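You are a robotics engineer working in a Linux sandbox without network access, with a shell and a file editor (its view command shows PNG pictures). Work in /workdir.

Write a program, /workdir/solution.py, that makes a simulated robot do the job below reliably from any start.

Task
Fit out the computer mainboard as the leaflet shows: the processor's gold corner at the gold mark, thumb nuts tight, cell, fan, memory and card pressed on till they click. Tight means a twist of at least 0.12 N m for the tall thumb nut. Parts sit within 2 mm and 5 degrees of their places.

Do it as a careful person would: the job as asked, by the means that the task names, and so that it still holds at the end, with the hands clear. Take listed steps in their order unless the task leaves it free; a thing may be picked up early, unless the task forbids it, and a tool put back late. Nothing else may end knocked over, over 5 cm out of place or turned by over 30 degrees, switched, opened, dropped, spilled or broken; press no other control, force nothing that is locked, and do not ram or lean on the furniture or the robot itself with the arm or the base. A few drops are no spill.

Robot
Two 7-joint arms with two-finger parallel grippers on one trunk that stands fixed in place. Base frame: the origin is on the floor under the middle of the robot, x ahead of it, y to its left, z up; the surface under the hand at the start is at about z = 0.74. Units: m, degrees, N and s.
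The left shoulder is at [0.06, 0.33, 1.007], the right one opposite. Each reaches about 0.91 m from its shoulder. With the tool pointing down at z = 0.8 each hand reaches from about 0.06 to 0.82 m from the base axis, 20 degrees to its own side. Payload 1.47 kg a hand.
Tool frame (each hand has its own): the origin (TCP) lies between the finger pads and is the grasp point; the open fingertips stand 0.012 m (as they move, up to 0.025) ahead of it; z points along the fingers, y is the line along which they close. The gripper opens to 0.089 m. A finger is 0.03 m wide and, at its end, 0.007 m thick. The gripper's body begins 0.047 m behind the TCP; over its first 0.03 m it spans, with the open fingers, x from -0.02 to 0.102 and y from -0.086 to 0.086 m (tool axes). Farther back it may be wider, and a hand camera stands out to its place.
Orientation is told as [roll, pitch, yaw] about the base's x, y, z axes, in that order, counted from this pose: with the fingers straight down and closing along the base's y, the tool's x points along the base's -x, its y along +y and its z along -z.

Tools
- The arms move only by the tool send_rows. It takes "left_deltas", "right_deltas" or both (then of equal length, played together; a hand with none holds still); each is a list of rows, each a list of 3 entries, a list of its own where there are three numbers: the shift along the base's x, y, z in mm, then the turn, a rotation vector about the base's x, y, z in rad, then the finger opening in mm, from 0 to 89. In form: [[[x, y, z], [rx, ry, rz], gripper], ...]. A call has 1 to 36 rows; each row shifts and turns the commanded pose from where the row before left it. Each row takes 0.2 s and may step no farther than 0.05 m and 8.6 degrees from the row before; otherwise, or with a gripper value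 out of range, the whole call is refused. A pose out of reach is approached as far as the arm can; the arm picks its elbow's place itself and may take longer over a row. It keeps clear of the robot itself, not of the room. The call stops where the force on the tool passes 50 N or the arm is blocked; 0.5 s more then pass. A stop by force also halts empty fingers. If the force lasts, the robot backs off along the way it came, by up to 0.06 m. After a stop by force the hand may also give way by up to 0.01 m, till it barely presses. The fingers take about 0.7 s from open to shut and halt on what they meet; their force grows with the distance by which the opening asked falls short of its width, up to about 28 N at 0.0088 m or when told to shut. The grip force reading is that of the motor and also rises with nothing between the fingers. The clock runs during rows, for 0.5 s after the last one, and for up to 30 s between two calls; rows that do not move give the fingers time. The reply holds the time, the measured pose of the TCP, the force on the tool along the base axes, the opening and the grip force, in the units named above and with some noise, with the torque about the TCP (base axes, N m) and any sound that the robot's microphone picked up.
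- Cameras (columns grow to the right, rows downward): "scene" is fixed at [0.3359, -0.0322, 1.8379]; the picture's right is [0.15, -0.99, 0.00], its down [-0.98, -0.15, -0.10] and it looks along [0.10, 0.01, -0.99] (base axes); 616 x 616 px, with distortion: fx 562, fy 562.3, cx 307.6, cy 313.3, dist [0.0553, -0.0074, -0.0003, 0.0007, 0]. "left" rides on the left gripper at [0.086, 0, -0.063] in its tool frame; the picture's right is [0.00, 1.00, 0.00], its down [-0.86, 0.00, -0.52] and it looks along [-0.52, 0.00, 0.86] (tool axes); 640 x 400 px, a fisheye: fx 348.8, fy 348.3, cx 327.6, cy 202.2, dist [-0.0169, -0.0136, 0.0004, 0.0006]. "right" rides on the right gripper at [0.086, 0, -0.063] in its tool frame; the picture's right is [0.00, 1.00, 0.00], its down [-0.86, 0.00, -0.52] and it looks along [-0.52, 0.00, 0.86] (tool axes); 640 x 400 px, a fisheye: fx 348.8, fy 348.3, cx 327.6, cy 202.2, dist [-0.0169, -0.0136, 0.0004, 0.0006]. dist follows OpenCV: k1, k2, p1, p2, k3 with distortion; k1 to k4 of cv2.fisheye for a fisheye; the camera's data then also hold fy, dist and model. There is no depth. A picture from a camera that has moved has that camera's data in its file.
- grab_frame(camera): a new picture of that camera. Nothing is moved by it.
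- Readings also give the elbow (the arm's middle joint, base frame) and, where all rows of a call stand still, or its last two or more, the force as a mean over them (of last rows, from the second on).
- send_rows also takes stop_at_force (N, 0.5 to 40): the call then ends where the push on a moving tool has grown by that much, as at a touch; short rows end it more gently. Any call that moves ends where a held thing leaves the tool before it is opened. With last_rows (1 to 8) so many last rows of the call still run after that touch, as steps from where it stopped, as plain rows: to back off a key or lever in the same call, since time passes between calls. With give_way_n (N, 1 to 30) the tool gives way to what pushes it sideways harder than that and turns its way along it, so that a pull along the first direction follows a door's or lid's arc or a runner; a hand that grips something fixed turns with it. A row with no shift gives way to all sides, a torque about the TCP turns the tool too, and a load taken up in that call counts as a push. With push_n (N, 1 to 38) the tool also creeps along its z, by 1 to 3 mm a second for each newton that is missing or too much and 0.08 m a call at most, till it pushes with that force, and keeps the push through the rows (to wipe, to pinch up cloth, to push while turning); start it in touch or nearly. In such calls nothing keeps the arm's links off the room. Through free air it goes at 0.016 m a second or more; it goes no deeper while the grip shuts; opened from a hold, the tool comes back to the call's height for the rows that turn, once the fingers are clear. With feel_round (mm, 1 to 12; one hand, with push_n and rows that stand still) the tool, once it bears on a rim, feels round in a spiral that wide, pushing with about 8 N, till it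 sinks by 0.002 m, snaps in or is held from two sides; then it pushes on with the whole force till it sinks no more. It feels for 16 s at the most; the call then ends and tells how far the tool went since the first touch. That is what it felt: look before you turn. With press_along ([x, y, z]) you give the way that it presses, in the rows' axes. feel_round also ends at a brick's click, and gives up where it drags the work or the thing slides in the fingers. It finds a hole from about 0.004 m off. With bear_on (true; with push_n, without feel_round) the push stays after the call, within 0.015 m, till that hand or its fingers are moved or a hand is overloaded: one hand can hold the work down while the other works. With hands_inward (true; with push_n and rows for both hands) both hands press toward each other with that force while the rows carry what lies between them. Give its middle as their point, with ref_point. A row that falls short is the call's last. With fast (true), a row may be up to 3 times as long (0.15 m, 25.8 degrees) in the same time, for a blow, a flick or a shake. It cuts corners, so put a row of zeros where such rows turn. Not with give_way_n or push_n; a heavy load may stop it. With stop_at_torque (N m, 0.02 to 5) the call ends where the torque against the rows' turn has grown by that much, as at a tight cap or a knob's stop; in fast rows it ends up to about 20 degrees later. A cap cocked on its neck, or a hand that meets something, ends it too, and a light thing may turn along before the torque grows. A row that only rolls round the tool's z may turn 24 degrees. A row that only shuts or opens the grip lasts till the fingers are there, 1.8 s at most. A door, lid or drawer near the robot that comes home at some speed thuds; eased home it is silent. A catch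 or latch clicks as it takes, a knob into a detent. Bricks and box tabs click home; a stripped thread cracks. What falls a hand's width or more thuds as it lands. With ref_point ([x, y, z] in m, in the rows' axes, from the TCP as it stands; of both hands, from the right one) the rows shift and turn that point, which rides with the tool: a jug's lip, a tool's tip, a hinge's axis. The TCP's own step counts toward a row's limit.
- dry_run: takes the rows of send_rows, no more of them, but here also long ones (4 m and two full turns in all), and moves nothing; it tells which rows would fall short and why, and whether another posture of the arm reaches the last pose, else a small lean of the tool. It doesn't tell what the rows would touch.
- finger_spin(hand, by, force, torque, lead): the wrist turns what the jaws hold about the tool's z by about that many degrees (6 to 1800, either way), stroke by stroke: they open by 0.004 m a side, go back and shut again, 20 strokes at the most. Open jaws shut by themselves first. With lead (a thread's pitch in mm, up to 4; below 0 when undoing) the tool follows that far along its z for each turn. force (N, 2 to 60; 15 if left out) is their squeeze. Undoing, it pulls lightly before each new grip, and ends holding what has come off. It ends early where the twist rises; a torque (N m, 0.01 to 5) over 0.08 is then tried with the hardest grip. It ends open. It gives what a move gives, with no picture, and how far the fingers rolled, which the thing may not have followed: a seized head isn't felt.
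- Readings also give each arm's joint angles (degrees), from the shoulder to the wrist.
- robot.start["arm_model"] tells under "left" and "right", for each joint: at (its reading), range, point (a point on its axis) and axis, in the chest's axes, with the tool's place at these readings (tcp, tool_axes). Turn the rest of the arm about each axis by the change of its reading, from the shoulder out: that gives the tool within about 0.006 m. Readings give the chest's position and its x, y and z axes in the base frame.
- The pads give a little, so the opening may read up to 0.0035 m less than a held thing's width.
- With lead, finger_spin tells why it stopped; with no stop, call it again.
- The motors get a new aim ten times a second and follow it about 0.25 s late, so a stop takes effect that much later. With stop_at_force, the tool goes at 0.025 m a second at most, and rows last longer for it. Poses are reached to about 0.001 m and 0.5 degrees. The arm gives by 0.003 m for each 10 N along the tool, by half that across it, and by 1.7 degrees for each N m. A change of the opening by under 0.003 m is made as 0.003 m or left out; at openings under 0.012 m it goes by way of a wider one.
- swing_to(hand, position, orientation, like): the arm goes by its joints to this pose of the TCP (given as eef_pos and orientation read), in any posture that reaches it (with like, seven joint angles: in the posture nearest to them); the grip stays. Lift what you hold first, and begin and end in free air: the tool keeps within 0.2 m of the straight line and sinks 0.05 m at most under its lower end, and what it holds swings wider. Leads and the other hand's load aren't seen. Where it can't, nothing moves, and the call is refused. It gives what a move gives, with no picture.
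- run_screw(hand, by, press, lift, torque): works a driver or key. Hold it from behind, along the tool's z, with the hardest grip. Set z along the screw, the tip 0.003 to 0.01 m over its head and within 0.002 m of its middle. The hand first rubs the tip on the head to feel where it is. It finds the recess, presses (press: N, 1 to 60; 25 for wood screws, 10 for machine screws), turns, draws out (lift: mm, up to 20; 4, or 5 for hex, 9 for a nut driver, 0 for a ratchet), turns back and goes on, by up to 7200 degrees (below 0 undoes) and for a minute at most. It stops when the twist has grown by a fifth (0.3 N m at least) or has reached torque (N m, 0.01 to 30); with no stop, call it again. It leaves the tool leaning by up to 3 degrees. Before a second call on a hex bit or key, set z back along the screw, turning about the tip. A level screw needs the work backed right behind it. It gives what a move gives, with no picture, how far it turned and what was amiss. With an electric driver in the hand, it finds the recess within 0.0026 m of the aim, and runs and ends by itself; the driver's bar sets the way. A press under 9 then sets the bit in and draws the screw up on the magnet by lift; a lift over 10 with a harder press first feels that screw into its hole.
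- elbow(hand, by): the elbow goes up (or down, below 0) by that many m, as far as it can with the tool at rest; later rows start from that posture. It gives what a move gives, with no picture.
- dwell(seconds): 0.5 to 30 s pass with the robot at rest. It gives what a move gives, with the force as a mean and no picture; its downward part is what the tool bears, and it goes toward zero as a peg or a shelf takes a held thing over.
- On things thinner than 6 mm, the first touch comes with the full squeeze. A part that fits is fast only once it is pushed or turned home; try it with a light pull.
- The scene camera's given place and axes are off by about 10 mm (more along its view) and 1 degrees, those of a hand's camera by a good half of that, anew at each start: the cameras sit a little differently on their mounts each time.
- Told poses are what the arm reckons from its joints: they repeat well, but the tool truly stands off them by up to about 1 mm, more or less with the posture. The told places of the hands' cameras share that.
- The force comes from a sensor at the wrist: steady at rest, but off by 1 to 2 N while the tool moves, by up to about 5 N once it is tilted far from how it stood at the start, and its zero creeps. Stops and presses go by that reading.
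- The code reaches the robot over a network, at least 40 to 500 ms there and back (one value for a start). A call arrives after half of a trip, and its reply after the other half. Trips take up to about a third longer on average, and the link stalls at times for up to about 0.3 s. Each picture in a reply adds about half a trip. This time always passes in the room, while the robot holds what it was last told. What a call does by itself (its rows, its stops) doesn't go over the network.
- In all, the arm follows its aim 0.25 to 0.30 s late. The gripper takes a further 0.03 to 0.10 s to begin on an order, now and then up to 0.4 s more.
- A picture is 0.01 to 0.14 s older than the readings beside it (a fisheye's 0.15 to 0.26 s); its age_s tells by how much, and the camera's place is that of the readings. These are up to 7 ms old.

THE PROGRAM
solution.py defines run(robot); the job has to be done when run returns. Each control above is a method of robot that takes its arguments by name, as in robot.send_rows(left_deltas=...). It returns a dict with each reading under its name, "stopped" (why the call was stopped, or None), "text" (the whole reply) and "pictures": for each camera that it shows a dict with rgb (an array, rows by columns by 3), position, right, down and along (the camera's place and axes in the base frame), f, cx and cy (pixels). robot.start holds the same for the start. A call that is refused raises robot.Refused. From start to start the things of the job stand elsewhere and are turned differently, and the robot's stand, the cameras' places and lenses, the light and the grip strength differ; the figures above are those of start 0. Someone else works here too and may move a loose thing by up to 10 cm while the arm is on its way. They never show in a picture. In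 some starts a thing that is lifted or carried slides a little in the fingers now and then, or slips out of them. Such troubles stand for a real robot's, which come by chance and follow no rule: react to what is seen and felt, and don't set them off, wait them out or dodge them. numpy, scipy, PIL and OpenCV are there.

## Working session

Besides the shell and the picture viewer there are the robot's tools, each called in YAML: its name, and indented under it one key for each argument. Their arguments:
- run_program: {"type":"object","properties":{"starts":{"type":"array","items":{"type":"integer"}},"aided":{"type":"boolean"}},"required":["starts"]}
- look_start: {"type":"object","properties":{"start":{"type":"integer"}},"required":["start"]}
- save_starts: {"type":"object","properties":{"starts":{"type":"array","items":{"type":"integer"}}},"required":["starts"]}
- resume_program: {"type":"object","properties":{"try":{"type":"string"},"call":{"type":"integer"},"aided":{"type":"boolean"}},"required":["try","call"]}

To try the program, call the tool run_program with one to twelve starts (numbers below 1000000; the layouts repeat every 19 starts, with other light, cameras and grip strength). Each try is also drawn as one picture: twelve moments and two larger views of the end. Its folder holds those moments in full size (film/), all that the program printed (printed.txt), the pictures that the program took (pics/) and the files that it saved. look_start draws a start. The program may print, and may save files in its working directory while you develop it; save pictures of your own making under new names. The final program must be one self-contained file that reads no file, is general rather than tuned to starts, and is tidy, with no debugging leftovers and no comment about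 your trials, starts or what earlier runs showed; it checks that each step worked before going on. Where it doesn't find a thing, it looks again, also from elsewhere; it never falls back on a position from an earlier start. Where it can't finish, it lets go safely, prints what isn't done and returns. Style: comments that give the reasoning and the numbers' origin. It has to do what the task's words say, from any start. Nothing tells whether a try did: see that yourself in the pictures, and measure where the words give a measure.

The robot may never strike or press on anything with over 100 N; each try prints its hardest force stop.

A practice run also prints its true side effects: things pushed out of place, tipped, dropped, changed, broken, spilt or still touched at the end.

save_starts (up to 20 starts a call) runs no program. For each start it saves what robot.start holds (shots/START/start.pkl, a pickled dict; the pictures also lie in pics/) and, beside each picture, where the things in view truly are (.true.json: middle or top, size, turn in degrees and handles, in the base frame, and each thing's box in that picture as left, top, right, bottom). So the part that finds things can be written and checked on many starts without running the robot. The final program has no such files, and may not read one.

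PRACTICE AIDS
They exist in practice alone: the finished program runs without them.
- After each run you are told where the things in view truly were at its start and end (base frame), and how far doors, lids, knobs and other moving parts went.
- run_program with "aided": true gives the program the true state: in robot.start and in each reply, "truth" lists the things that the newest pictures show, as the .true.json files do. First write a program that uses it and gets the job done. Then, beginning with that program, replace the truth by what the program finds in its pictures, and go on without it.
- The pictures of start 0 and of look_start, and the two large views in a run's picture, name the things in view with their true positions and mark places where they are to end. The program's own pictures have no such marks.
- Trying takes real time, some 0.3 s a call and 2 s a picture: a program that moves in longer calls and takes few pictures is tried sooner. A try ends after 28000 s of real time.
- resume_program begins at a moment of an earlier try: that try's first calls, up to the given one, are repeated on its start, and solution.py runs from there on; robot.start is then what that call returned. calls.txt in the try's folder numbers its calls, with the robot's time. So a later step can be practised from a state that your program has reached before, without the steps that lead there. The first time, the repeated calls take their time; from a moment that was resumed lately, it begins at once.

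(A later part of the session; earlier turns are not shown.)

```bash
cd /workdir && cat src/10_geometry.py src/20_vision.py
```

```text
import copy
import functools
import itertools
import re

import cv2
import numpy as np
from numpy.linalg import inv, norm
from scipy.optimize import least_squares
from scipy.spatial.transform import Rotation

# ---------------------------------------------------------------------------
# Poses: 4 x 4 matrices, in mm; angles in degrees
# ---------------------------------------------------------------------------

UP = np.array([0.0, 0.0, 1.0])


def shift(x=0.0, y=0.0, z=0.0):
    pose = np.eye(4)
    pose[:3, 3] = x, y, z
    return pose


def turn(x=0.0, y=0.0, z=0.0):
    """The turn with this rotation vector."""
    pose = np.eye(4)
    pose[:3, :3] = cv2.Rodrigues(np.radians([x, y, z], dtype=float))[0]
    return pose


def step(six):
    return shift(*six[:3]) @ turn(*six[3:6])


def apply(pose, points):
    return np.asarray(points, float) @ pose[:3, :3].T + pose[:3, 3]


def place_of(pose):
    return pose[:3, 3].copy()


def yaw_of(pose):
    return np.degrees(np.arctan2(pose[1, 0], pose[0, 0]))


def tilt_of(pose):
    """How far the pose's z stands from the vertical."""
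    return np.degrees(np.arccos(np.clip(pose[2, 2], -1, 1)))


def turn_between(a, b):
    """The rotation vector (rad, base axes) that takes the axes of a to those of b."""
    return Rotation.from_matrix(b[:3, :3] @ a[:3, :3].T).as_rotvec()


def apart(a, b):
    """The distance and the angle between two poses."""
    return norm(a[:3, 3] - b[:3, 3]), np.degrees(norm(turn_between(a, b)))


def wrapped(angle, period=360):
    return (angle + period / 2) % period - period / 2


def unit(vectors):
    vectors = np.asarray(vectors, float)
    return vectors / np.maximum(norm(vectors, axis=-1, keepdims=True), 1e-9)


def box(x0, x1, y0, y1, z0, z1):
    return np.array([[x0, y0, z0], [x1, y1, z1]], float)


def opposite(corners):
    """A box turned half round the z axis."""
    return np.sort(corners * [-1, -1, 1], axis=0)


def disc(radius, z0, z1):
    """Three boxes that make up a cylinder, to within 4 % of its radius."""
    return [box(-a, a, -b, b, z0, z1) for a, b in radius * np.array([(0.96, 0.4), (0.73, 0.73), (0.4, 0.96)])]


def hidden(points, eye, boxes):
    """Which points have one of the boxes between them and the eye (all in the boxes' frame)."""
    if not len(boxes):
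        return np.zeros(len(points), bool)
    ray = eye - points
    ray[np.abs(ray) < 1e-6] = 1e-6
    cuts = (np.asarray(boxes)[:, :, None] - points) / ray
    enters, leaves = cuts.min(1).max(-1), cuts.max(1).min(-1)
    return ((enters < leaves) & (leaves > 0) & (enters < 1)).any(0)


def solids(pose, boxes):
    """Boxes at a pose (or at many) as rows of their middle, their three axes and their half sizes."""
    boxes, pose = np.asarray(boxes, float), np.asarray(pose)[..., None, :, :]
    axes = np.swapaxes(pose[..., :3, :3], -1, -2)
    middle = pose[..., :3, 3] + np.einsum('...k,...kj->...j', boxes.mean(1), axes)
    parts = middle, axes[..., 0, :], axes[..., 1, :], axes[..., 2, :], (boxes[:, 1] - boxes[:, 0]) / 2
    return np.stack(np.broadcast_arrays(*parts), -2)


def gaps(a, b, far=40.0):
    """The room between each solid of a and each of b: the widest gap along any of their 15
    separating axes. It is negative where they overlap, and is not worked out beyond far."""
    shape, a = a.shape[:-2], a.reshape(-1, 5, 3)
    between = b[:, 0] - a[:, None, 0]
    outside = np.abs(np.einsum('abj,bkj->abk', between, b[:, 1:4])) - b[:, 4]
    near = np.nonzero(outside.max(-1) < far + norm(a[:, None, 4], axis=-1))
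    a, b = a[near[0]], b[near[1]]
    crossed = np.cross(a[:, 1:4, None], b[:, None, 1:4]).reshape(-1, 9, 3)
    axes = np.concatenate([a[:, 1:4], b[:, 1:4], unit(crossed + 1e-6)], 1)
    widths = sum(np.abs(axes @ (s[:, 1:4] * s[:, 4, :, None]).transpose(0, 2, 1)).sum(-1) for s in (a, b))
    room = np.full(between.shape[:2], far)
    room[near] = np.minimum((np.abs(np.einsum('nkj,nj->nk', axes, between[near])) - widths).max(1, initial=-np.inf), far)
    return room.reshape(*shape, -1)


# ---------------------------------------------------------------------------
# Seeing: edge models, fitted to the pictures of the hand cameras
# ---------------------------------------------------------------------------

# How the inside of an outline differs from what lies round it, as weights of red, green
# and blue. The hues sum to zero, so shade and shadow don't count. ANY takes every change.
LIGHT, DARK = unit([1, 1, 1]), unit([-1, -1, -1])
GREEN, GOLD = unit([-1, 1, 0]), unit([1, 0, -1])
BLUE, RED = unit([-1, 0, 1]), unit([2, -1, -1])
ANY = np.zeros(3)


def rect(x0, x1, y0, y1):
    return [(x0, y0), (x1, y0), (x1, y1), (x0, y1)]


def square(x, y, half):
    return rect(x - half, x + half, y - half, y + half)


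def circle(x, y, radius, sides=24):
    angles = np.arange(sides) * 2 * np.pi / sides
    return np.c_[np.cos(angles), np.sin(angles)] * radius * 1.004 + (x, y)


class Shape:
    """A thing as short pieces of edge, and as boxes that hide edges and stand in the way."""

    def __init__(self, *boxes):
        self.boxes = list(boxes)
        # A piece: place, direction, outward direction, its two faces' normals, contrast.
        self.pieces = np.zeros((0, 6, 3))

    def edge(self, a, b, outward, face, other_face, contrast, spacing):
        a, b = np.asarray(a, float), np.asarray(b, float)
        count = max(1, round(norm(b - a) / spacing))
        pieces = np.tile(np.array([a, unit(b - a), unit(outward), face, other_face, contrast]), (count, 1, 1))
        pieces[:, 0] += (np.arange(count)[:, None] + 0.5) / count * (b - a)
        self.pieces = np.concatenate([self.pieces, pieces])
        return self

    def patch(self, outline, z, contrast, spacing=2.0):
        """A flat mark that faces +z. Outlines run anticlockwise."""
        for a, b in zip(outline, np.roll(outline, -1, 0)):
            side = unit([b[1] - a[1], a[0] - b[0], 0])
            self.edge([*a, z], [*b, z], side, UP, np.zeros(3), contrast, spacing)
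        return self

    def prism(self, outline, z0, z1, contrast, spacing=2.0):
        """A body of one colour; only its silhouette is looked for."""
        following = np.roll(outline, -1, 0)
        sides = [unit([b[1] - a[1], a[0] - b[0], 0]) for a, b in zip(outline, following)]
        for a, b, side, before in zip(outline, following, sides, np.roll(sides, 1, 0)):
            self.edge([*a, z1], [*b, z1], side + UP, UP, side, contrast, spacing)
            self.edge([*a, z0], [*b, z0], side - UP, -UP, side, contrast, spacing)
            if z1 - z0 > 2 * spacing:
                self.edge([*a, z0], [*a, z1], side + before, before, side, contrast, spacing)
        return self

    def add(self, other, pose):
        """Takes in another shape, put at this pose."""
        pieces = other.pieces.copy()
        pieces[:, :5] = pieces[:, :5] @ pose[:3, :3].T
        pieces[:, 0] += pose[:3, 3]
        self.pieces = np.concatenate([self.pieces, pieces])
        for corners in other.boxes:
            corners = apply(pose, list(itertools.product(*corners.T)))
            self.boxes.append(np.array([corners.min(0), corners.max(0)]))
        return self

    def seen_from(self, eye):
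        """The pieces that show as an outline: one of their faces is turned to the eye, one not."""
        to_eye = unit(eye - self.pieces[:, 0])
        facing = np.einsum('nkj,nj->nk', self.pieces[:, 3:5], to_eye) > 0
        pieces = self.pieces[facing[:, 0] != facing[:, 1]]
        # The boxes are shrunk a little so that they don't hide their own edges.
        shrunk = [b + np.minimum(0.7, (b[1] - b[0]) / 2.5) * [[1], [-1]] for b in self.boxes]
        return pieces[~hidden(pieces[:, 0], eye, shrunk)]


def tip_z(opening):
    """How far the fingertips stand ahead of the TCP. They swing on 55 mm links, which gives
    the stated 12 mm when open and 25 mm at the most."""
    return np.sqrt(55.0 ** 2 - (opening / 2 - 8.9) ** 2) - 30.04


# Points all over a cube, for the lens bends a box's edges.
CUBE = np.array(list(itertools.product(np.linspace(-1, 1, 5), repeat=3)))


class View:
    """A picture of a hand camera, with the tool's pose and the opening at that moment."""

    def __init__(self, picture, tool, opening, camera):
        self.tool, self.opening, self.camera = tool, opening, camera
        self.raw, self.original = picture['rgb'], self
        self.blank = np.zeros(self.raw.shape[:2], np.uint8)
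        self.focus = np.array([picture['f'], picture.get('fy', picture['f'])])
        self.centre = np.array([picture['cx'], picture['cy']])
        self.dist = np.asarray(picture['dist'], float)[:4]
        self.size = np.array(self.raw.shape[1::-1])
        tip, half = tip_z(opening), opening / 2
        finger = [box(-17, 17, half - 1.5, half + 11, -30, tip + 1.5), box(-20, 20, half - 5, half + 30, -60, tip - 36)]
        self.fingers = finger + [opposite(b) for b in finger]

    @property
    def pose(self):
        return self.tool @ self.camera.mount

    def without(self, things, margin=2.5):
        """The same view with these things blanked out, lest their edges be taken for another's."""
        view = copy.copy(self)
        view.blank = self.blank.copy()
        for solid in (solid for thing in things for solid in thing.solids):
            hull = self.pixels(apply(inv(self.pose), solid[0] + (CUBE * (solid[4] + margin)) @ solid[1:4]))
            cv2.fillConvexPoly(view.blank, cv2.convexHull(np.int32(hull)), 1)
        return view

    def pixels(self, points):
        """Points in the camera's frame to pixels (the fisheye model of OpenCV)."""
        off_axis = np.hypot(points[..., 0], points[..., 1])
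        angle = np.minimum(np.arctan2(off_axis, points[..., 2]), 1.4)
        bent = angle * np.polyval([*self.dist[::-1], 1], angle ** 2)
        return points[..., :2] * (bent / np.maximum(off_axis, 1e-9))[..., None] * self.focus + self.centre

    def shows(self, points, margin=4, fingers=True):
        """Which points (camera frame) lie in the picture, not blanked out nor behind a finger."""
        pixels = self.pixels(points)
        # The lens leaves the picture's corners black, from a radius of about 1.03 f on.
        inside = ((pixels > margin) & (pixels < self.size - 1 - margin)).all(-1)
        inside &= norm((pixels - self.centre) / self.focus, axis=-1) < 1.0
        inside &= self.blank[tuple(np.int32(np.clip(pixels, 0, self.size - 1)).T[::-1])] == 0
        if fingers:
            mount = self.camera.mount
            inside &= ~hidden(apply(mount, points), place_of(mount), self.fingers)
        return inside

    def sample(self, pixels, blur=0.7):
        picture = smoothed(self.original, blur, tuple(self.camera.balance))
        return cv2.remap(picture, pixels.astype(np.float32), None, cv2.INTER_LINEAR, None, cv2.BORDER_REPLICATE)

    def colours(self, points):
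        """The colours at those of the points (base frame) that the picture shows."""
        points = apply(inv(self.pose), points)
        points = points[self.shows(points)]
        return self.sample(self.pixels(points)[None])[0] if len(points) else np.zeros((0, 3))

    def plan(self, grid):
        """The picture laid onto a grid of points (base frame), and where it shows them."""
        points = apply(inv(self.pose), grid)
        return self.sample(self.pixels(points)), self.shows(points.reshape(-1, 3)).reshape(grid.shape[:2])

    def outline(self, shape, relative):
        """The visible pieces of a shape at this pose in the camera's frame: the pieces, their
        pixels, and their outward normals in the picture."""
        return self.trace(shape.seen_from(place_of(inv(relative))), relative)

    def trace(self, pieces, relative):
        pieces = pieces[self.shows(apply(relative, pieces[:, 0]))]
        here, ahead, outside = (self.pixels(apply(relative, pieces[:, 0] + 0.2 * d))
                                for d in (0, pieces[:, 1], pieces[:, 2]))
        normal = unit(ahead - here)[:, ::-1] * [1, -1]
        normal *= np.sign(np.sum(normal * (outside - here), 1))[:, None]
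        return pieces, here, normal

    def edges_near(self, pieces, pixels, normal, reach):
        """For each piece the offset (px, along its normal) and the strength of the best edge."""
        offsets = np.arange(-reach - 2, reach + 3)
        line = pixels[:, None] + offsets[:, None] * normal[:, None]
        across = normal[:, None, ::-1] * [1, -1]
        profile = sum(self.sample(line + k * across) for k in (-1, 0, 1)) / 3
        strength = contrast_of(profile[:, :-2], profile[:, 2:], pieces[:, None, 5], relative=False)
        level = profile.mean((1, 2))[:, None] + 40
        before, middle, after = strength[:, :-2], strength[:, 1:-1], strength[:, 2:]
        peak = (middle >= before) & (middle > after)
        # Among clear edges the nearest wins; a faint one must be much nearer.
        merit = peak * np.clip(middle / level, 0, 0.3) ** 0.5 * np.exp(-0.5 * (offsets[2:-2] / (0.7 * reach)) ** 2)
        # Bright metal has highlights just inside its outline, so of its edges the outermost wins.
        farther_out = np.maximum.accumulate((middle * peak)[:, ::-1], 1)[:, ::-1]
        farther_out = np.c_[farther_out[:, 1:], np.zeros(len(pieces))] * ~pieces[:, 5].any(-1)[:, None]
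        merit /= 1 + np.clip(farther_out / level / CLEAR_EDGE, 0, 1.5) ** 2 * OUTER
        best = np.arange(len(pieces)), merit.argmax(1)
        curve = np.minimum(before[best] - 2 * middle[best] + after[best], -1e-6)
        fine = np.clip(0.5 * (before[best] - after[best]) / curve, -0.5, 0.5)
        return offsets[2:-2][best[1]] + fine, (middle * peak / level)[best]


@functools.lru_cache(maxsize=8)
def smoothed(view, blur, balance):
    return cv2.GaussianBlur(view.raw * np.float32(balance), (0, 0), blur)


def contrast_of(inside, outside, weights, relative=True):
    change = inside - outside
    contrast = np.where(weights.any(-1), np.einsum('...j,...j', change, weights),
                        0.8 * np.sqrt(np.einsum('...j,...j', change, change)))
    return contrast / (np.einsum('...j->...', inside + outside) / 6 + 40) if relative else contrast


OUTER = 0.5
CLEAR_EDGE = 0.06  # relative contrast over 2 px; grain and the mats' shading stay under half of it


def adjust(sightings, spread, reaches=(8, 5, 3, 2)):
    """Finds the unknowns that lay model edges best on picture edges.

    A sighting is (view, shape, relative), where relative(unknowns) is the shape's pose in the
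    camera's frame. The unknowns start at zero and are expected within their spread.
    Returns them, and for each sighting the count of visible pieces and of those that match.
    """
    spread = np.asarray(spread, float)
    x = np.zeros(len(spread))
    free = np.flatnonzero(spread)
    for reach in reaches:
        found = []
        for view, shape, relative in sightings:
            pieces, pixels, normal = view.outline(shape, relative(x))
            if len(pieces):
                offset, strength = view.edges_near(pieces, pixels, normal, reach)
                found.append((view, relative, pieces[:, 0], pixels + offset[:, None] * normal, normal, strength))
        if not found:
            return x, np.zeros((len(sightings), 2))

        def misses(x):
            return np.concatenate([np.sum((view.pixels(apply(relative(x), points)) - edge) * normal, 1)
                                   for view, relative, points, edge, normal, _ in found])

        strength = np.concatenate([f[5] for f in found])
        trust = np.clip(strength / CLEAR_EDGE - 0.5, 0, 1)
        miss = misses(x)
        slopes = np.stack([(misses(x + 0.01 * np.eye(len(x))[i]) - miss) / 0.01 for i in free], 1)
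        # Neighbouring pieces err together, so each counts as if good to about 2 px.
        prior, change = 4 / spread[free] ** 2, np.zeros(len(free))
        for scale in np.geomspace(reach, 0.2 * reach + 0.1, 6):
            weight = trust / (1 + ((miss + slopes @ change) / scale) ** 2) ** 1.5
            change = np.linalg.solve(slopes.T @ (slopes * weight[:, None]) + np.diag(prior),
                                     -slopes.T @ (weight * miss) - prior * x[free])
        x[free] += change
    return x, np.array([matches(view, shape, relative(x)) for view, shape, relative in sightings])


def matches(view, shape, relative):
    """The count of the shape's visible pieces, and of those with a clear edge within a pixel."""
    pieces, pixels, normal = view.outline(shape, relative)
    if not len(pieces):
        return 0, 0
    offset, strength = view.edges_near(pieces, pixels, normal, 2)
    return len(pieces), np.sum(np.clip(strength / CLEAR_EDGE - 0.5, 0, 1) * np.clip(2 - 1.4 * np.abs(offset), 0, 1))


def share(counts):
    """The share of matching pieces; a handful of them proves nothing."""
    visible, matching = np.sum(counts, 0)
    return matching / max(visible, 25)


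def refine(shape, views, pose, spread, reaches=(8, 5, 3, 2)):
    """The best pose near this one, and its share of matching edges. The spread (three shifts,
    three turns) counts along the base's axes, round the pose's origin."""
    origin = shift(*place_of(pose))
    axes = inv(origin) @ pose
    sightings = [(view, shape, lambda x, before=inv(view.pose) @ origin: before @ step(x) @ axes) for view in views]
    x, counts = adjust(sightings, spread, reaches)
    return origin @ step(x) @ axes, share(counts)


def sweep(shape, view, pose, offsets, slack):
    """How well the shape's outline fits (1 at best) at this pose moved by each of the level
    offsets. An edge may be off by about the slack (mm)."""
    to_camera = inv(view.pose)
    whole = shape.seen_from(apply(inv(pose), place_of(view.pose)))
    whole = whole[np.linspace(0, len(whole) - 1, min(len(whole), 80)).astype(int)]
    pieces, pixels, normal = view.trace(whole, to_camera @ pose)
    if len(pieces) < 8:
        return np.zeros(len(offsets))
    # Over a few centimetres the pixels follow the offsets in proportion.
    points = apply(to_camera @ pose, pieces[:, 0])
    slopes = np.array([view.pixels(points + to_camera[:3, k]) - pixels for k in (0, 1)])
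    moved = pixels + np.tensordot(offsets, slopes, 1)
    reach = max(1.3, slack * np.median(norm(slopes, axis=-1)))
    blur = max(0.7, round(reach) / 2)
    core, inside, outside, beyond = (view.sample(moved + k * reach * normal, blur) for k in (-2, -1, 1, 2.5))
    fit = contrast_of(inside, outside, pieces[:, 5]) / (2 * CLEAR_EDGE)
    # Bright metal mirrors the ground along its flanks, so its core counts too. And as an edge of
    # any colour is found all over clutter, it needs plain ground beyond it.
    plain = ~pieces[:, 5].any(-1)
    core, clutter = (contrast_of(c[:, plain], outside[:, plain], ANY) / (2 * CLEAR_EDGE) for c in (core, beyond))
    fit[:, plain] = np.clip(np.maximum(core, fit[:, plain]) - clutter + 0.2, 0, 1)
    return np.clip(fit, -0.5, 1).sum(1) / max(len(pieces), 0.7 * len(whole))


def lattice(x0, x1, y0, y1, pitch):
    return np.stack(np.meshgrid(np.arange(x0, x1 + 1e-6, pitch), np.arange(y0, y1 + 1e-6, pitch), indexing='ij'), -1)


def at_height(places, z):
    return np.concatenate([places, np.broadcast_to(z, places.shape[:-1])[..., None]], -1)
```

```bash
cd /workdir && cat src/30_models.py src/40_arm.py
```

```text
# ---------------------------------------------------------------------------
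# The things, as measured in calibrated close-ups
# ---------------------------------------------------------------------------

TABLE_Z = 740.0
TRAY = 16.4  # from the table to the board's green top, whose middle is the board's origin
SOCKET = np.array([-18.0, 32.0])
STUDS = [SOCKET + (x, y) for y in (37.5, -37.5) for x in (37.5, -37.5)]
STUD_TOP = 26.0
HOLDER = np.array([-58.0, -42.0])
MEMORY_SLOTS = (54.0, 73.0)
CARD_SLOT = -78.0


def board_shape():
    shape = Shape(box(-106, 106, -106, 106, -TRAY, 0), box(-95, -78, -12, 85, 0, 27), box(83, 94, -31, 23, 0, 12),
                  box(-20, 14, -52, -28, 0, 8), box(-72, -64, 6, 59, 0, 7), box(-47, 9, 79, 87, 0, 5),
                  box(-71, 25, -82, -74, 0, 7), *(box(x - 3.6, x + 3.6, -50, 95, 0, 6.2) for x in MEMORY_SLOTS),
                  *(box(x - 2.5, x + 2.5, y - 2.5, y + 2.5, 0, STUD_TOP) for x, y in STUDS))
    shape.prism(square(0, 0, 94.8), -1.6, 0, GREEN, 6)
    shape.patch([(-49.2, 0.8), (-37.5, 0.8), (-49.2, 12.5)], 0, GOLD, 1.5)
    shape.patch(square(*SOCKET, 17.7), 3.1, GOLD, 2.5).patch(square(*SOCKET, 5.5), 3.1, -GOLD)
    shape.prism(circle(*HOLDER, 12.1), 0, 2.9, -GREEN).patch(rect(-63.2, -52.8, -44.2, -39.8), 1, LIGHT, 1.5)
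    for x, y in [(-68, 10 + 9 * k) for k in range(6)] + [(36, -60), (44, -68), (36, -76)]:
        shape.patch(circle(x, y, 3.15, 12), 6.5, LIGHT)
    for chip in square(62, -77, 7), rect(74, 81, -80, -72), rect(22, 32, -44, -36), square(-79.5, -55.5, 4.5):
        shape.prism(chip, 0, 0.8, -GREEN)
    shape.patch(rect(83.3, 93.6, -30.5, 22.5), 11.8, LIGHT, 3)
    for x in MEMORY_SLOTS:
        shape.patch(rect(x - 3.75, x + 3.75, 90.7, 95.1), 9.6, LIGHT, 1.5)
    shape.patch(rect(-70.7, -66.4, -81.8, -74.2), 9.6, LIGHT, 1.5)
    shape.prism(rect(-66.4, 24.9, -81.7, -74.3), 0, 6.7, BLUE, 4).prism(rect(-20.2, 14.1, -51.7, -28.3), 0, 8, BLUE, 3)
    return shape


BOARD = board_shape()


# Each part has its origin in the middle of its foot, and the board's axes when it is fitted.


def processor_shape():
    shape = Shape(box(-18.75, 18.75, -18.75, 18.75, 0, 1.3), box(-15, 15, -15, 15, 0, 4.4))
    shape.prism(square(0, 0, 18.75), 0, 1.3, GREEN).patch(square(0, 0, 15.1), 4.4, LIGHT)
    shape.patch([(-14, -14), (-6, -14), (-14, -6)], 4.4, GOLD, 1)
    return shape.patch([(-18.8, -18.8), (-9, -18.8), (-18.8, -9)], 1.3, GOLD, 1.5)


def cell_shape():
    return Shape(*disc(10, 0, 3.2)).patch(circle(0, 0, 10.1), 3.2, ANY)


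def spacer_shape():
    shape = Shape(*disc(6, 0, 12))
    return shape.patch(circle(0, 0, 6.05, 16), 12, ANY).patch(circle(0, 0, 2.7, 16), 12, DARK).prism(circle(0, 0, 6, 16), 0, 12, ANY, 3)


def sink_shape():
    shape = Shape(box(-28, 28, -28, 28, 0, 33.6)).prism(rect(-27.6, 27.6, -28, 28), 6.3, 33.6, ANY, 4)
    for x in (-13.75, 0, 13.75):  # three of the 21 fins, to tell which way they run
        shape.patch(rect(x - 0.7, x + 0.7, -14, 14), 33.6, LIGHT, 4)
    corner = Shape(box(31, 44, 31, 44, 4.6, 6.3), box(26, 35, 26, 35, 4.6, 6.3), box(20.3, 23.7, 20.3, 23.7, 33, 39))
    corner.patch(circle(37.5, 37.5, 2.95, 12), 6.3, ANY).patch(circle(37.5, 37.5, 7, 16), 6.3, ANY)
    corner.prism(circle(22, 22, 1.7, 8), 33.6, 37.5, RED, 1.2)
    for quarter in range(4):
        shape.add(corner, turn(z=90 * quarter))
    return shape


def fan_shape():
    outline = [p[:2] for k in range(4) for p in apply(turn(z=90 * k), [(27.9, 24, 0), (26.7, 26.7, 0), (24, 27.9, 0)])]
    shape = Shape(box(-28, 28, -28, 28, 0, 15)).prism(outline, 0, 15, DARK, 3).patch(circle(0, 0, 8.1), 14.1, BLUE)
    for x, y in square(0, 0, 22):
        shape.patch(circle(x, y, 2.3, 8), 15, DARK)
    return shape


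def nut_shape():
    shape = Shape(*disc(4.9, 0, 33), *disc(8.85, 33, 45))
    return shape.prism(circle(0, 0, 4.9, 16), 0, 33, ANY).prism(circle(0, 0, 8.85), 33, 45, ANY)


def stick_shape():
    shape = Shape(box(-3.4, 3.4, -63.5, 63.5, 7.7, 33.5), box(-0.7, 0.7, -66.5, 66.5, 0, 12))
    shape.prism(rect(-3.4, 3.4, -63.5, 51.6), 7.7, 33.3, RED, 4).prism(rect(-3.5, 3.5, 51.6, 63.6), 7.7, 33.5, LIGHT, 1.5)
    label = Shape().patch(rect(-30.7, 30.7, 13.4, 28.1), 3.4, -RED, 3)
    return shape.add(label, turn(z=90) @ turn(x=90)).add(label, turn(z=-90) @ turn(x=90))


def card_shape():
    """Drawn as it lies on its back, with the gold edge on y = 0, and then stood up."""
    bodies = box(-9.6, 26.2, -48.2, -20.3, 0, 8.5), box(-55.7, -37.9, -39.2, -22.1, 0, 13.1), box(-57.3, -55.8, -62, -10, -1.3, 15.4)
    flat = Shape(box(-56, 42.1, -52.4, -10, -0.8, 0.8), box(-42.1, 42.1, -10, 0, -0.8, 0.8), *bodies)
    flat.prism([(-56, -52.4), (42.1, -52.4), (42.1, 0), (-42.1, 0), (-42.1, -10), (-56, -10)], -0.8, 0.8, BLUE, 3)
    flat.prism(rect(-9.6, 26.2, -48.2, -20.3), 0.8, 8.5, -BLUE, 3).prism(rect(-29.7, -18.1, -26, -16.4), 0.8, 2.4, -BLUE)
    flat.patch(rect(-55.7, -37.9, -39.2, -22.1), 13.1, LIGHT).patch(rect(-57.3, -55.8, -62, -10), 15.4, LIGHT, 3)
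    flat.add(Shape().patch(rect(-57.3, -55.8, 10, 62), 1.3, LIGHT, 3), turn(x=180))
    flat.prism(rect(-27.4, 40.8, -4, -1.1), -0.9, 0.9, GOLD, 3)
    return Shape().add(flat, turn(x=-90))

MAT = unit(DARK - GOLD)  # darker and greyer than the table


def peg_mat_shape():
    shape = Shape(box(-100, 100, -105, 105, 0, 4), box(43, 67, -80, -56, 4, 11), box(-36, -24, -74, -62, 4, 11))
    shape.prism(rect(-100, 100, -105, 105), 0, 4, MAT, 8)
    for x, (y, top) in itertools.product((-72, -24, 24, 72), ((0, 12), (68, 17))):
        shape.add(Shape(box(-2, 2, -2, 2, 4, top)).prism(circle(0, 0, 2, 8), 4, top, DARK, 1.5), shift(x, y))
    return shape


def clip_mat_shape():
    """It looks the same from both ends, so its clips are put at both."""
    clips = [box(x - 5, x + 5, -15, 15, 4, 12) for x in (-74, -31, 31, 74)]
    return Shape(box(-95, 95, -80, 80, 0, 4), *clips).prism(rect(-95, 95, -80, 80), 0, 4, MAT, 8)


# The leaflet is an A3 sheet that leans back by 30 degrees. Its origin is the middle of its
# foot, its x runs up the sheet, and the box takes in the stand behind it.
LEAFLET_LEAN = turn(y=-60)


def leaflet_shape():
    shape = Shape(box(0, 300, -211, 211, -130, 0))
    for a, b, outward in [((0, 210), (0, -210), (-1, 0)), ((0, 210), (150, 210), (0, 1)), ((0, -210), (150, -210), (0, -1))]:
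        shape.edge([*a, 0], [*b, 0], [*outward, 0], UP, np.zeros(3), unit(LIGHT - GOLD), 10)
    return shape




# ---------------------------------------------------------------------------
# The arms
# ---------------------------------------------------------------------------

FINGERS_DOWN = np.diag([-1.0, 1.0, -1.0, 1.0])
# The stated place of a hand camera; its axes are the picture's right, down and along.
STATED_MOUNT = shift(86.3, 0, -63) @ turn(y=-31.15) @ turn(z=90)
WIDE_OPEN = 88.0


def hand(yaw, lean=0.0):
    """Tool axes with the fingers down and the camera towards this bearing. A lean turns the
    tool about the line along which it closes, and raises the camera's side."""
    return turn(z=yaw + 180) @ FINGERS_DOWN @ turn(y=lean)


# Out of the other arm's way, and higher than anything on the table.
PARKING = {'left': shift(330, 380, 980) @ hand(0), 'right': shift(330, -320, 980) @ hand(0)}


class Chain:
    """An arm's kinematics, for many postures at once."""

    def __init__(self, start, name):
        model = start['arm_model'][name]
        chest = shift(*np.multiply(start['chest position'], 1000))
        chest[:3, :3] = np.transpose(start['chest axes'])
        self.zero, self.range = np.array(model['at']), np.array(model['range'])
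        self.points = apply(chest, np.multiply(model['point'], 1000))
        self.axes = unit(model['axis'] @ chest[:3, :3].T)
        tool = shift(*np.multiply(model['tcp'], 1000))
        tool[:3, :3] = Rotation.from_matrix(np.transpose(model['tool_axes'])).as_matrix()
        self.tool = chest @ tool
        self.shoulder = self.points[1]

    def forward(self, joints):
        """The tool's poses, and the joints' points and axes."""
        turns = np.radians(joints - self.zero)[..., None] * self.axes
        turns = Rotation.from_rotvec(turns.reshape(-1, 3)).as_matrix().reshape(-1, 7, 3, 3)
        links = np.tile(np.eye(4), (len(joints), 7, 1, 1))
        links[..., :3, :3] = turns
        links[..., :3, 3] = self.points - np.einsum('njab,jb->nja', turns, self.points)
        for j in range(1, 7):
            links[:, j] = links[:, j - 1] @ links[:, j]
        points = np.einsum('njab,jb->nja', links[..., :3, :3], self.points) + links[..., :3, 3]
        return links[:, 6] @ self.tool, points, np.einsum('njab,jb->nja', links[..., :3, :3], self.axes)

    def solve(self, poses):
        """Joint angles for these poses, with the elbow straight above the line from shoulder to
        wrist, where it is clear of the room. NaN where a pose is out of reach."""
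        poses = np.asarray(poses).reshape(-1, 4, 4)
        out = poses[:, :3, 3] - 250 * poses[:, :3, 2] - self.shoulder
        joints = np.tile([0.0, 20, 0, 90, 0, 70, 0], (len(poses), 1))
        joints[:, 0] = np.degrees(np.arctan2(out[:, 1], out[:, 0])) * self.axes[0, 2]
        moving = [0, 1, 3, 4, 5]
        for _ in range(25):
            # The last joint only rolls the tool, so first the TCP and the tool's z are met.
            tools, points, axes = self.forward(joints)
            miss = np.c_[poses[:, :3, 3] - tools[:, :3, 3], 300 * (poses[:, :3, 2] - tools[:, :3, 2])]
            if np.abs(miss).max() < 0.05:
                break
            slopes = np.concatenate([np.cross(axes, tools[:, None, :3, 3] - points),
                                     300 * np.cross(axes, tools[:, None, :3, 2])], -1)[:, moving]
            change = np.linalg.solve(slopes @ slopes.transpose(0, 2, 1) + 100 * np.eye(5), slopes @ miss[..., None])[..., 0]
            joints[:, moving] += np.degrees(change / np.maximum(1, np.abs(change).max(1, keepdims=True) / 0.4))
        x, wanted = tools[:, :3, 0], poses[:, :3, 0]
        joints[:, 6] = np.degrees(np.arctan2(np.sum(np.cross(x, wanted) * axes[:, 6], 1), np.sum(x * wanted, 1)))
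        inside = ((joints > self.range[:, 0] + 4) & (joints < self.range[:, 1] - 4)).all(1)
        joints[~inside | (norm(miss, axis=1) > 0.5)] = np.nan
        return joints


class Camera:
    def __init__(self):
        self.mount = STATED_MOUNT
        self.balance = np.ones(3, np.float32)


class Setback(Exception):
    """A step has gone wrong, but may be tried anew."""


class Slipped(Setback):
    def __init__(self, thing):
        super().__init__(f'the {thing.kind.name} has slipped out of the fingers')
        self.thing = thing


class Arm:
    """One arm with its hand camera, its latest readings and what it holds."""

    def __init__(self, robot, name):
        self.robot, self.name = robot, name
        self.chain, self.camera = Chain(robot.start, name), Camera()
        self.parking = PARKING[name]
        self.too_high = 0.0  # by so much its heights read too high
        self.load = self.grip = None  # the held thing, in the tool's frame, and how it is held
        self.clicks = 0
        self.read(robot.start)
        self.aim = self.pose  # the commanded pose, from which the rows count
        self.jaws = min(self.opening, WIDE_OPEN)  # the commanded opening

    def read(self, reply, pushed=False):
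        def reading(key):
            return np.array(reply[f'{self.name}_{key}'], float)

        self.pose = shift(*1000 * reading('eef_pos') - self.too_high * UP)
        self.pose[:3, :3] = Rotation.from_euler('xyz', reading('orientation'), degrees=True).as_matrix()
        self.pose = self.pose @ FINGERS_DOWN
        self.opening, self.joints = 1000 * reading('opening'), reading('joint angles')
        self.force, self.torque = reading('ft_force'), reading('wrist_torque')
        self.clicks += bool(re.search('heard:.*(snap|click)', reply.get('text', '')))
        # A stop or a push moves the commanded pose, too.
        if reply.get('stopped') or pushed:
            self.aim = self.pose
        # The pads give by 3.5 mm at the most, and empty jaws shut farther.
        if self.load and self.opening < self.grip.width - 4.5:
            thing, self.load = self.held, None
            raise Slipped(thing)
        return reply

    def count_heights_from(self, too_high):
        self.too_high += too_high
        self.pose, self.aim = shift(z=-too_high) @ self.pose, shift(z=-too_high) @ self.aim

    @property
    def held(self):
        return Thing(self.load.kind, self.pose @ self.load.pose, self.load.rest)

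    @property
    def solids(self):
        return solids(self.pose, gripper(self.opening))

    def solids_at(self, tools):
        """The hand and its load at these poses."""
        if not self.load:
            return solids(tools, gripper(max(self.jaws, self.opening), min(self.jaws, self.opening)))
        return np.concatenate([solids(tools, gripper(self.opening)),
                               solids(tools @ self.load.pose, self.load.kind.shape.boxes)], -3)

    def look(self):
        picture = self.robot.grab_frame(camera=self.name)['pictures'][self.name]
        # The camera's axes are told to more digits than the tool's angles.
        axes = np.transpose([picture[key] for key in ('right', 'down', 'along')])
        tool = self.pose.copy()
        tool[:3, :3] = Rotation.from_matrix(axes).as_matrix() @ STATED_MOUNT[:3, :3].T
        return View(picture, tool, self.opening, self.camera)

    def reaches(self, poses):
        return np.isfinite(self.chain.solve(poses)[:, 0])

    def raised(self, pose, z):
        """This pose at least so high, and drawn in as far as the arm's reach then demands."""
        inward = unit((self.chain.shoulder - place_of(pose)) * [1, 1, 0])
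        poses = [shift(*(by * inward + max(0, z - pose[2, 3]) * UP)) @ pose for by in (0, 10, 25, 50, 90)]
        return poses[self.reaches(poses).argmax()]

    def rows(self, start, end, pace=40.0):
        """The rows of a straight move, with this many mm in each."""
        travel, rotation = place_of(end) - place_of(start), turn_between(start, end)
        count = int(np.ceil(max(norm(travel) / pace, np.degrees(norm(rotation)) / 8, 1e-3)))
        return [[(travel / count).tolist(), (rotation / count).tolist(), self.jaws]] * count

    def still(self, count=1):
        return [[[0, 0, 0], [0, 0, 0], self.jaws]] * count

    def send(self, rows, **options):
        """Plays the rows, and tells whether one of the stops in the options has ended them."""
        for first in range(0, len(rows), 36):
            for travel, rotation, _ in rows[first:first + 36]:
                self.aim = shift(*place_of(self.aim) + travel) @ turn(*np.degrees(rotation)) @ shift(*-place_of(self.aim)) @ self.aim
            reply = self.read(self.robot.send_rows(**{f'{self.name}_deltas': rows[first:first + 36]}, **options), 'push_n' in options)
            if reply['stopped']:
                if not options:
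                    raise Setback(f'the {self.name} arm was stopped: {reply["stopped"]}')
                return True
        return False

    def move(self, *way, pace=40.0, **options):
        """Goes through these poses."""
        rows = [row for a, b in zip((self.aim, *way), way) for row in self.rows(a, b, pace)]
        return self.send(rows + self.still(2), **options)

    def steer(self, pose, pace=40.0, **options):
        """Goes on to this pose from the measured one. Friction leaves the arm about 0.6 mm behind
        its aim, so this is more exact than move, as long as the arm keeps its direction."""
        return self.send(self.rows(self.pose, pose, pace) + self.still(2), **options)

    def orbit(self, centre, angle, rise, count, **options):
        """Turns about the vertical through the centre, in so many rows."""
        about = shift(*place_of(centre))
        way = [about @ shift(z=rise * part) @ turn(z=angle * part) @ inv(about) @ self.aim for part in np.linspace(0, 1, count + 1)]
        rows = [[(place_of(b) - place_of(a)).tolist(), [0, 0, np.radians(angle / count)], self.jaws] for a, b in zip(way, way[1:])]
        return self.send(rows + self.still(), **options)

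    def swing(self, pose):
        angles = Rotation.from_matrix((pose @ FINGERS_DOWN)[:3, :3]).as_euler('xyz', degrees=True)
        reply = self.robot.swing_to(hand=self.name, position=((place_of(pose) + self.too_high * UP) / 1000).tolist(),
                                    orientation=angles.tolist(), like=self.chain.solve(pose)[0].tolist())
        self.aim = pose
        if self.read(reply)['stopped']:
            raise Setback(f'the {self.name} arm was stopped: {reply["stopped"]}')

    def set_jaws(self, opening):
        self.jaws = float(np.clip(opening, 0, WIDE_OPEN))
        self.send(self.still(3))

    def take_hold(self, thing, grip):
        """Shuts the jaws on the thing, and tells whether they found its width."""
        self.set_jaws(grip.shut)
        if not -3.5 < self.opening - grip.width < 2:
            return False
        # The jaws centre the thing and square it up; a shift and a turn in their own plane remain.
        miss = inv(self.pose) @ thing.pose @ grip.pose
        miss = shift(miss[0, 3], 0, miss[2, 3]) @ turn(y=np.degrees(np.arctan2(miss[0, 2], miss[2, 2])))
        self.load, self.grip = Thing(thing.kind, miss @ inv(grip.pose), thing.rest), grip
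        return True

    def release(self, opening):
        self.load = None
        self.set_jaws(opening)

    def press(self):
        """Pushes down till something clicks, or with 36 N, and tells whether it did."""
        clicks, unloaded = self.clicks, self.force
        outward = unit((place_of(self.pose) - self.chain.shoulder) * [1, 1, 0])
        for _ in range(25):
            force = self.force - unloaded
            if self.clicks > clicks or force[2] > 36:
                break
            # The joints give so that a push downward also pushes outward, which would jam the
            # part. So the aim gives way to the side force, and a fifth of each step goes inward.
            down = 3.0 if force[2] > 3 else 1.5
            travel = 0.2 * force * [1, 1, 0] - down * (UP + 0.2 * outward * (force[2] > 2))
            self.send([[(travel / 2).tolist(), [0, 0, 0], self.jaws]] * 2 + self.still())
        self.move(self.pose, pace=4)
        return self.clicks > clicks
```

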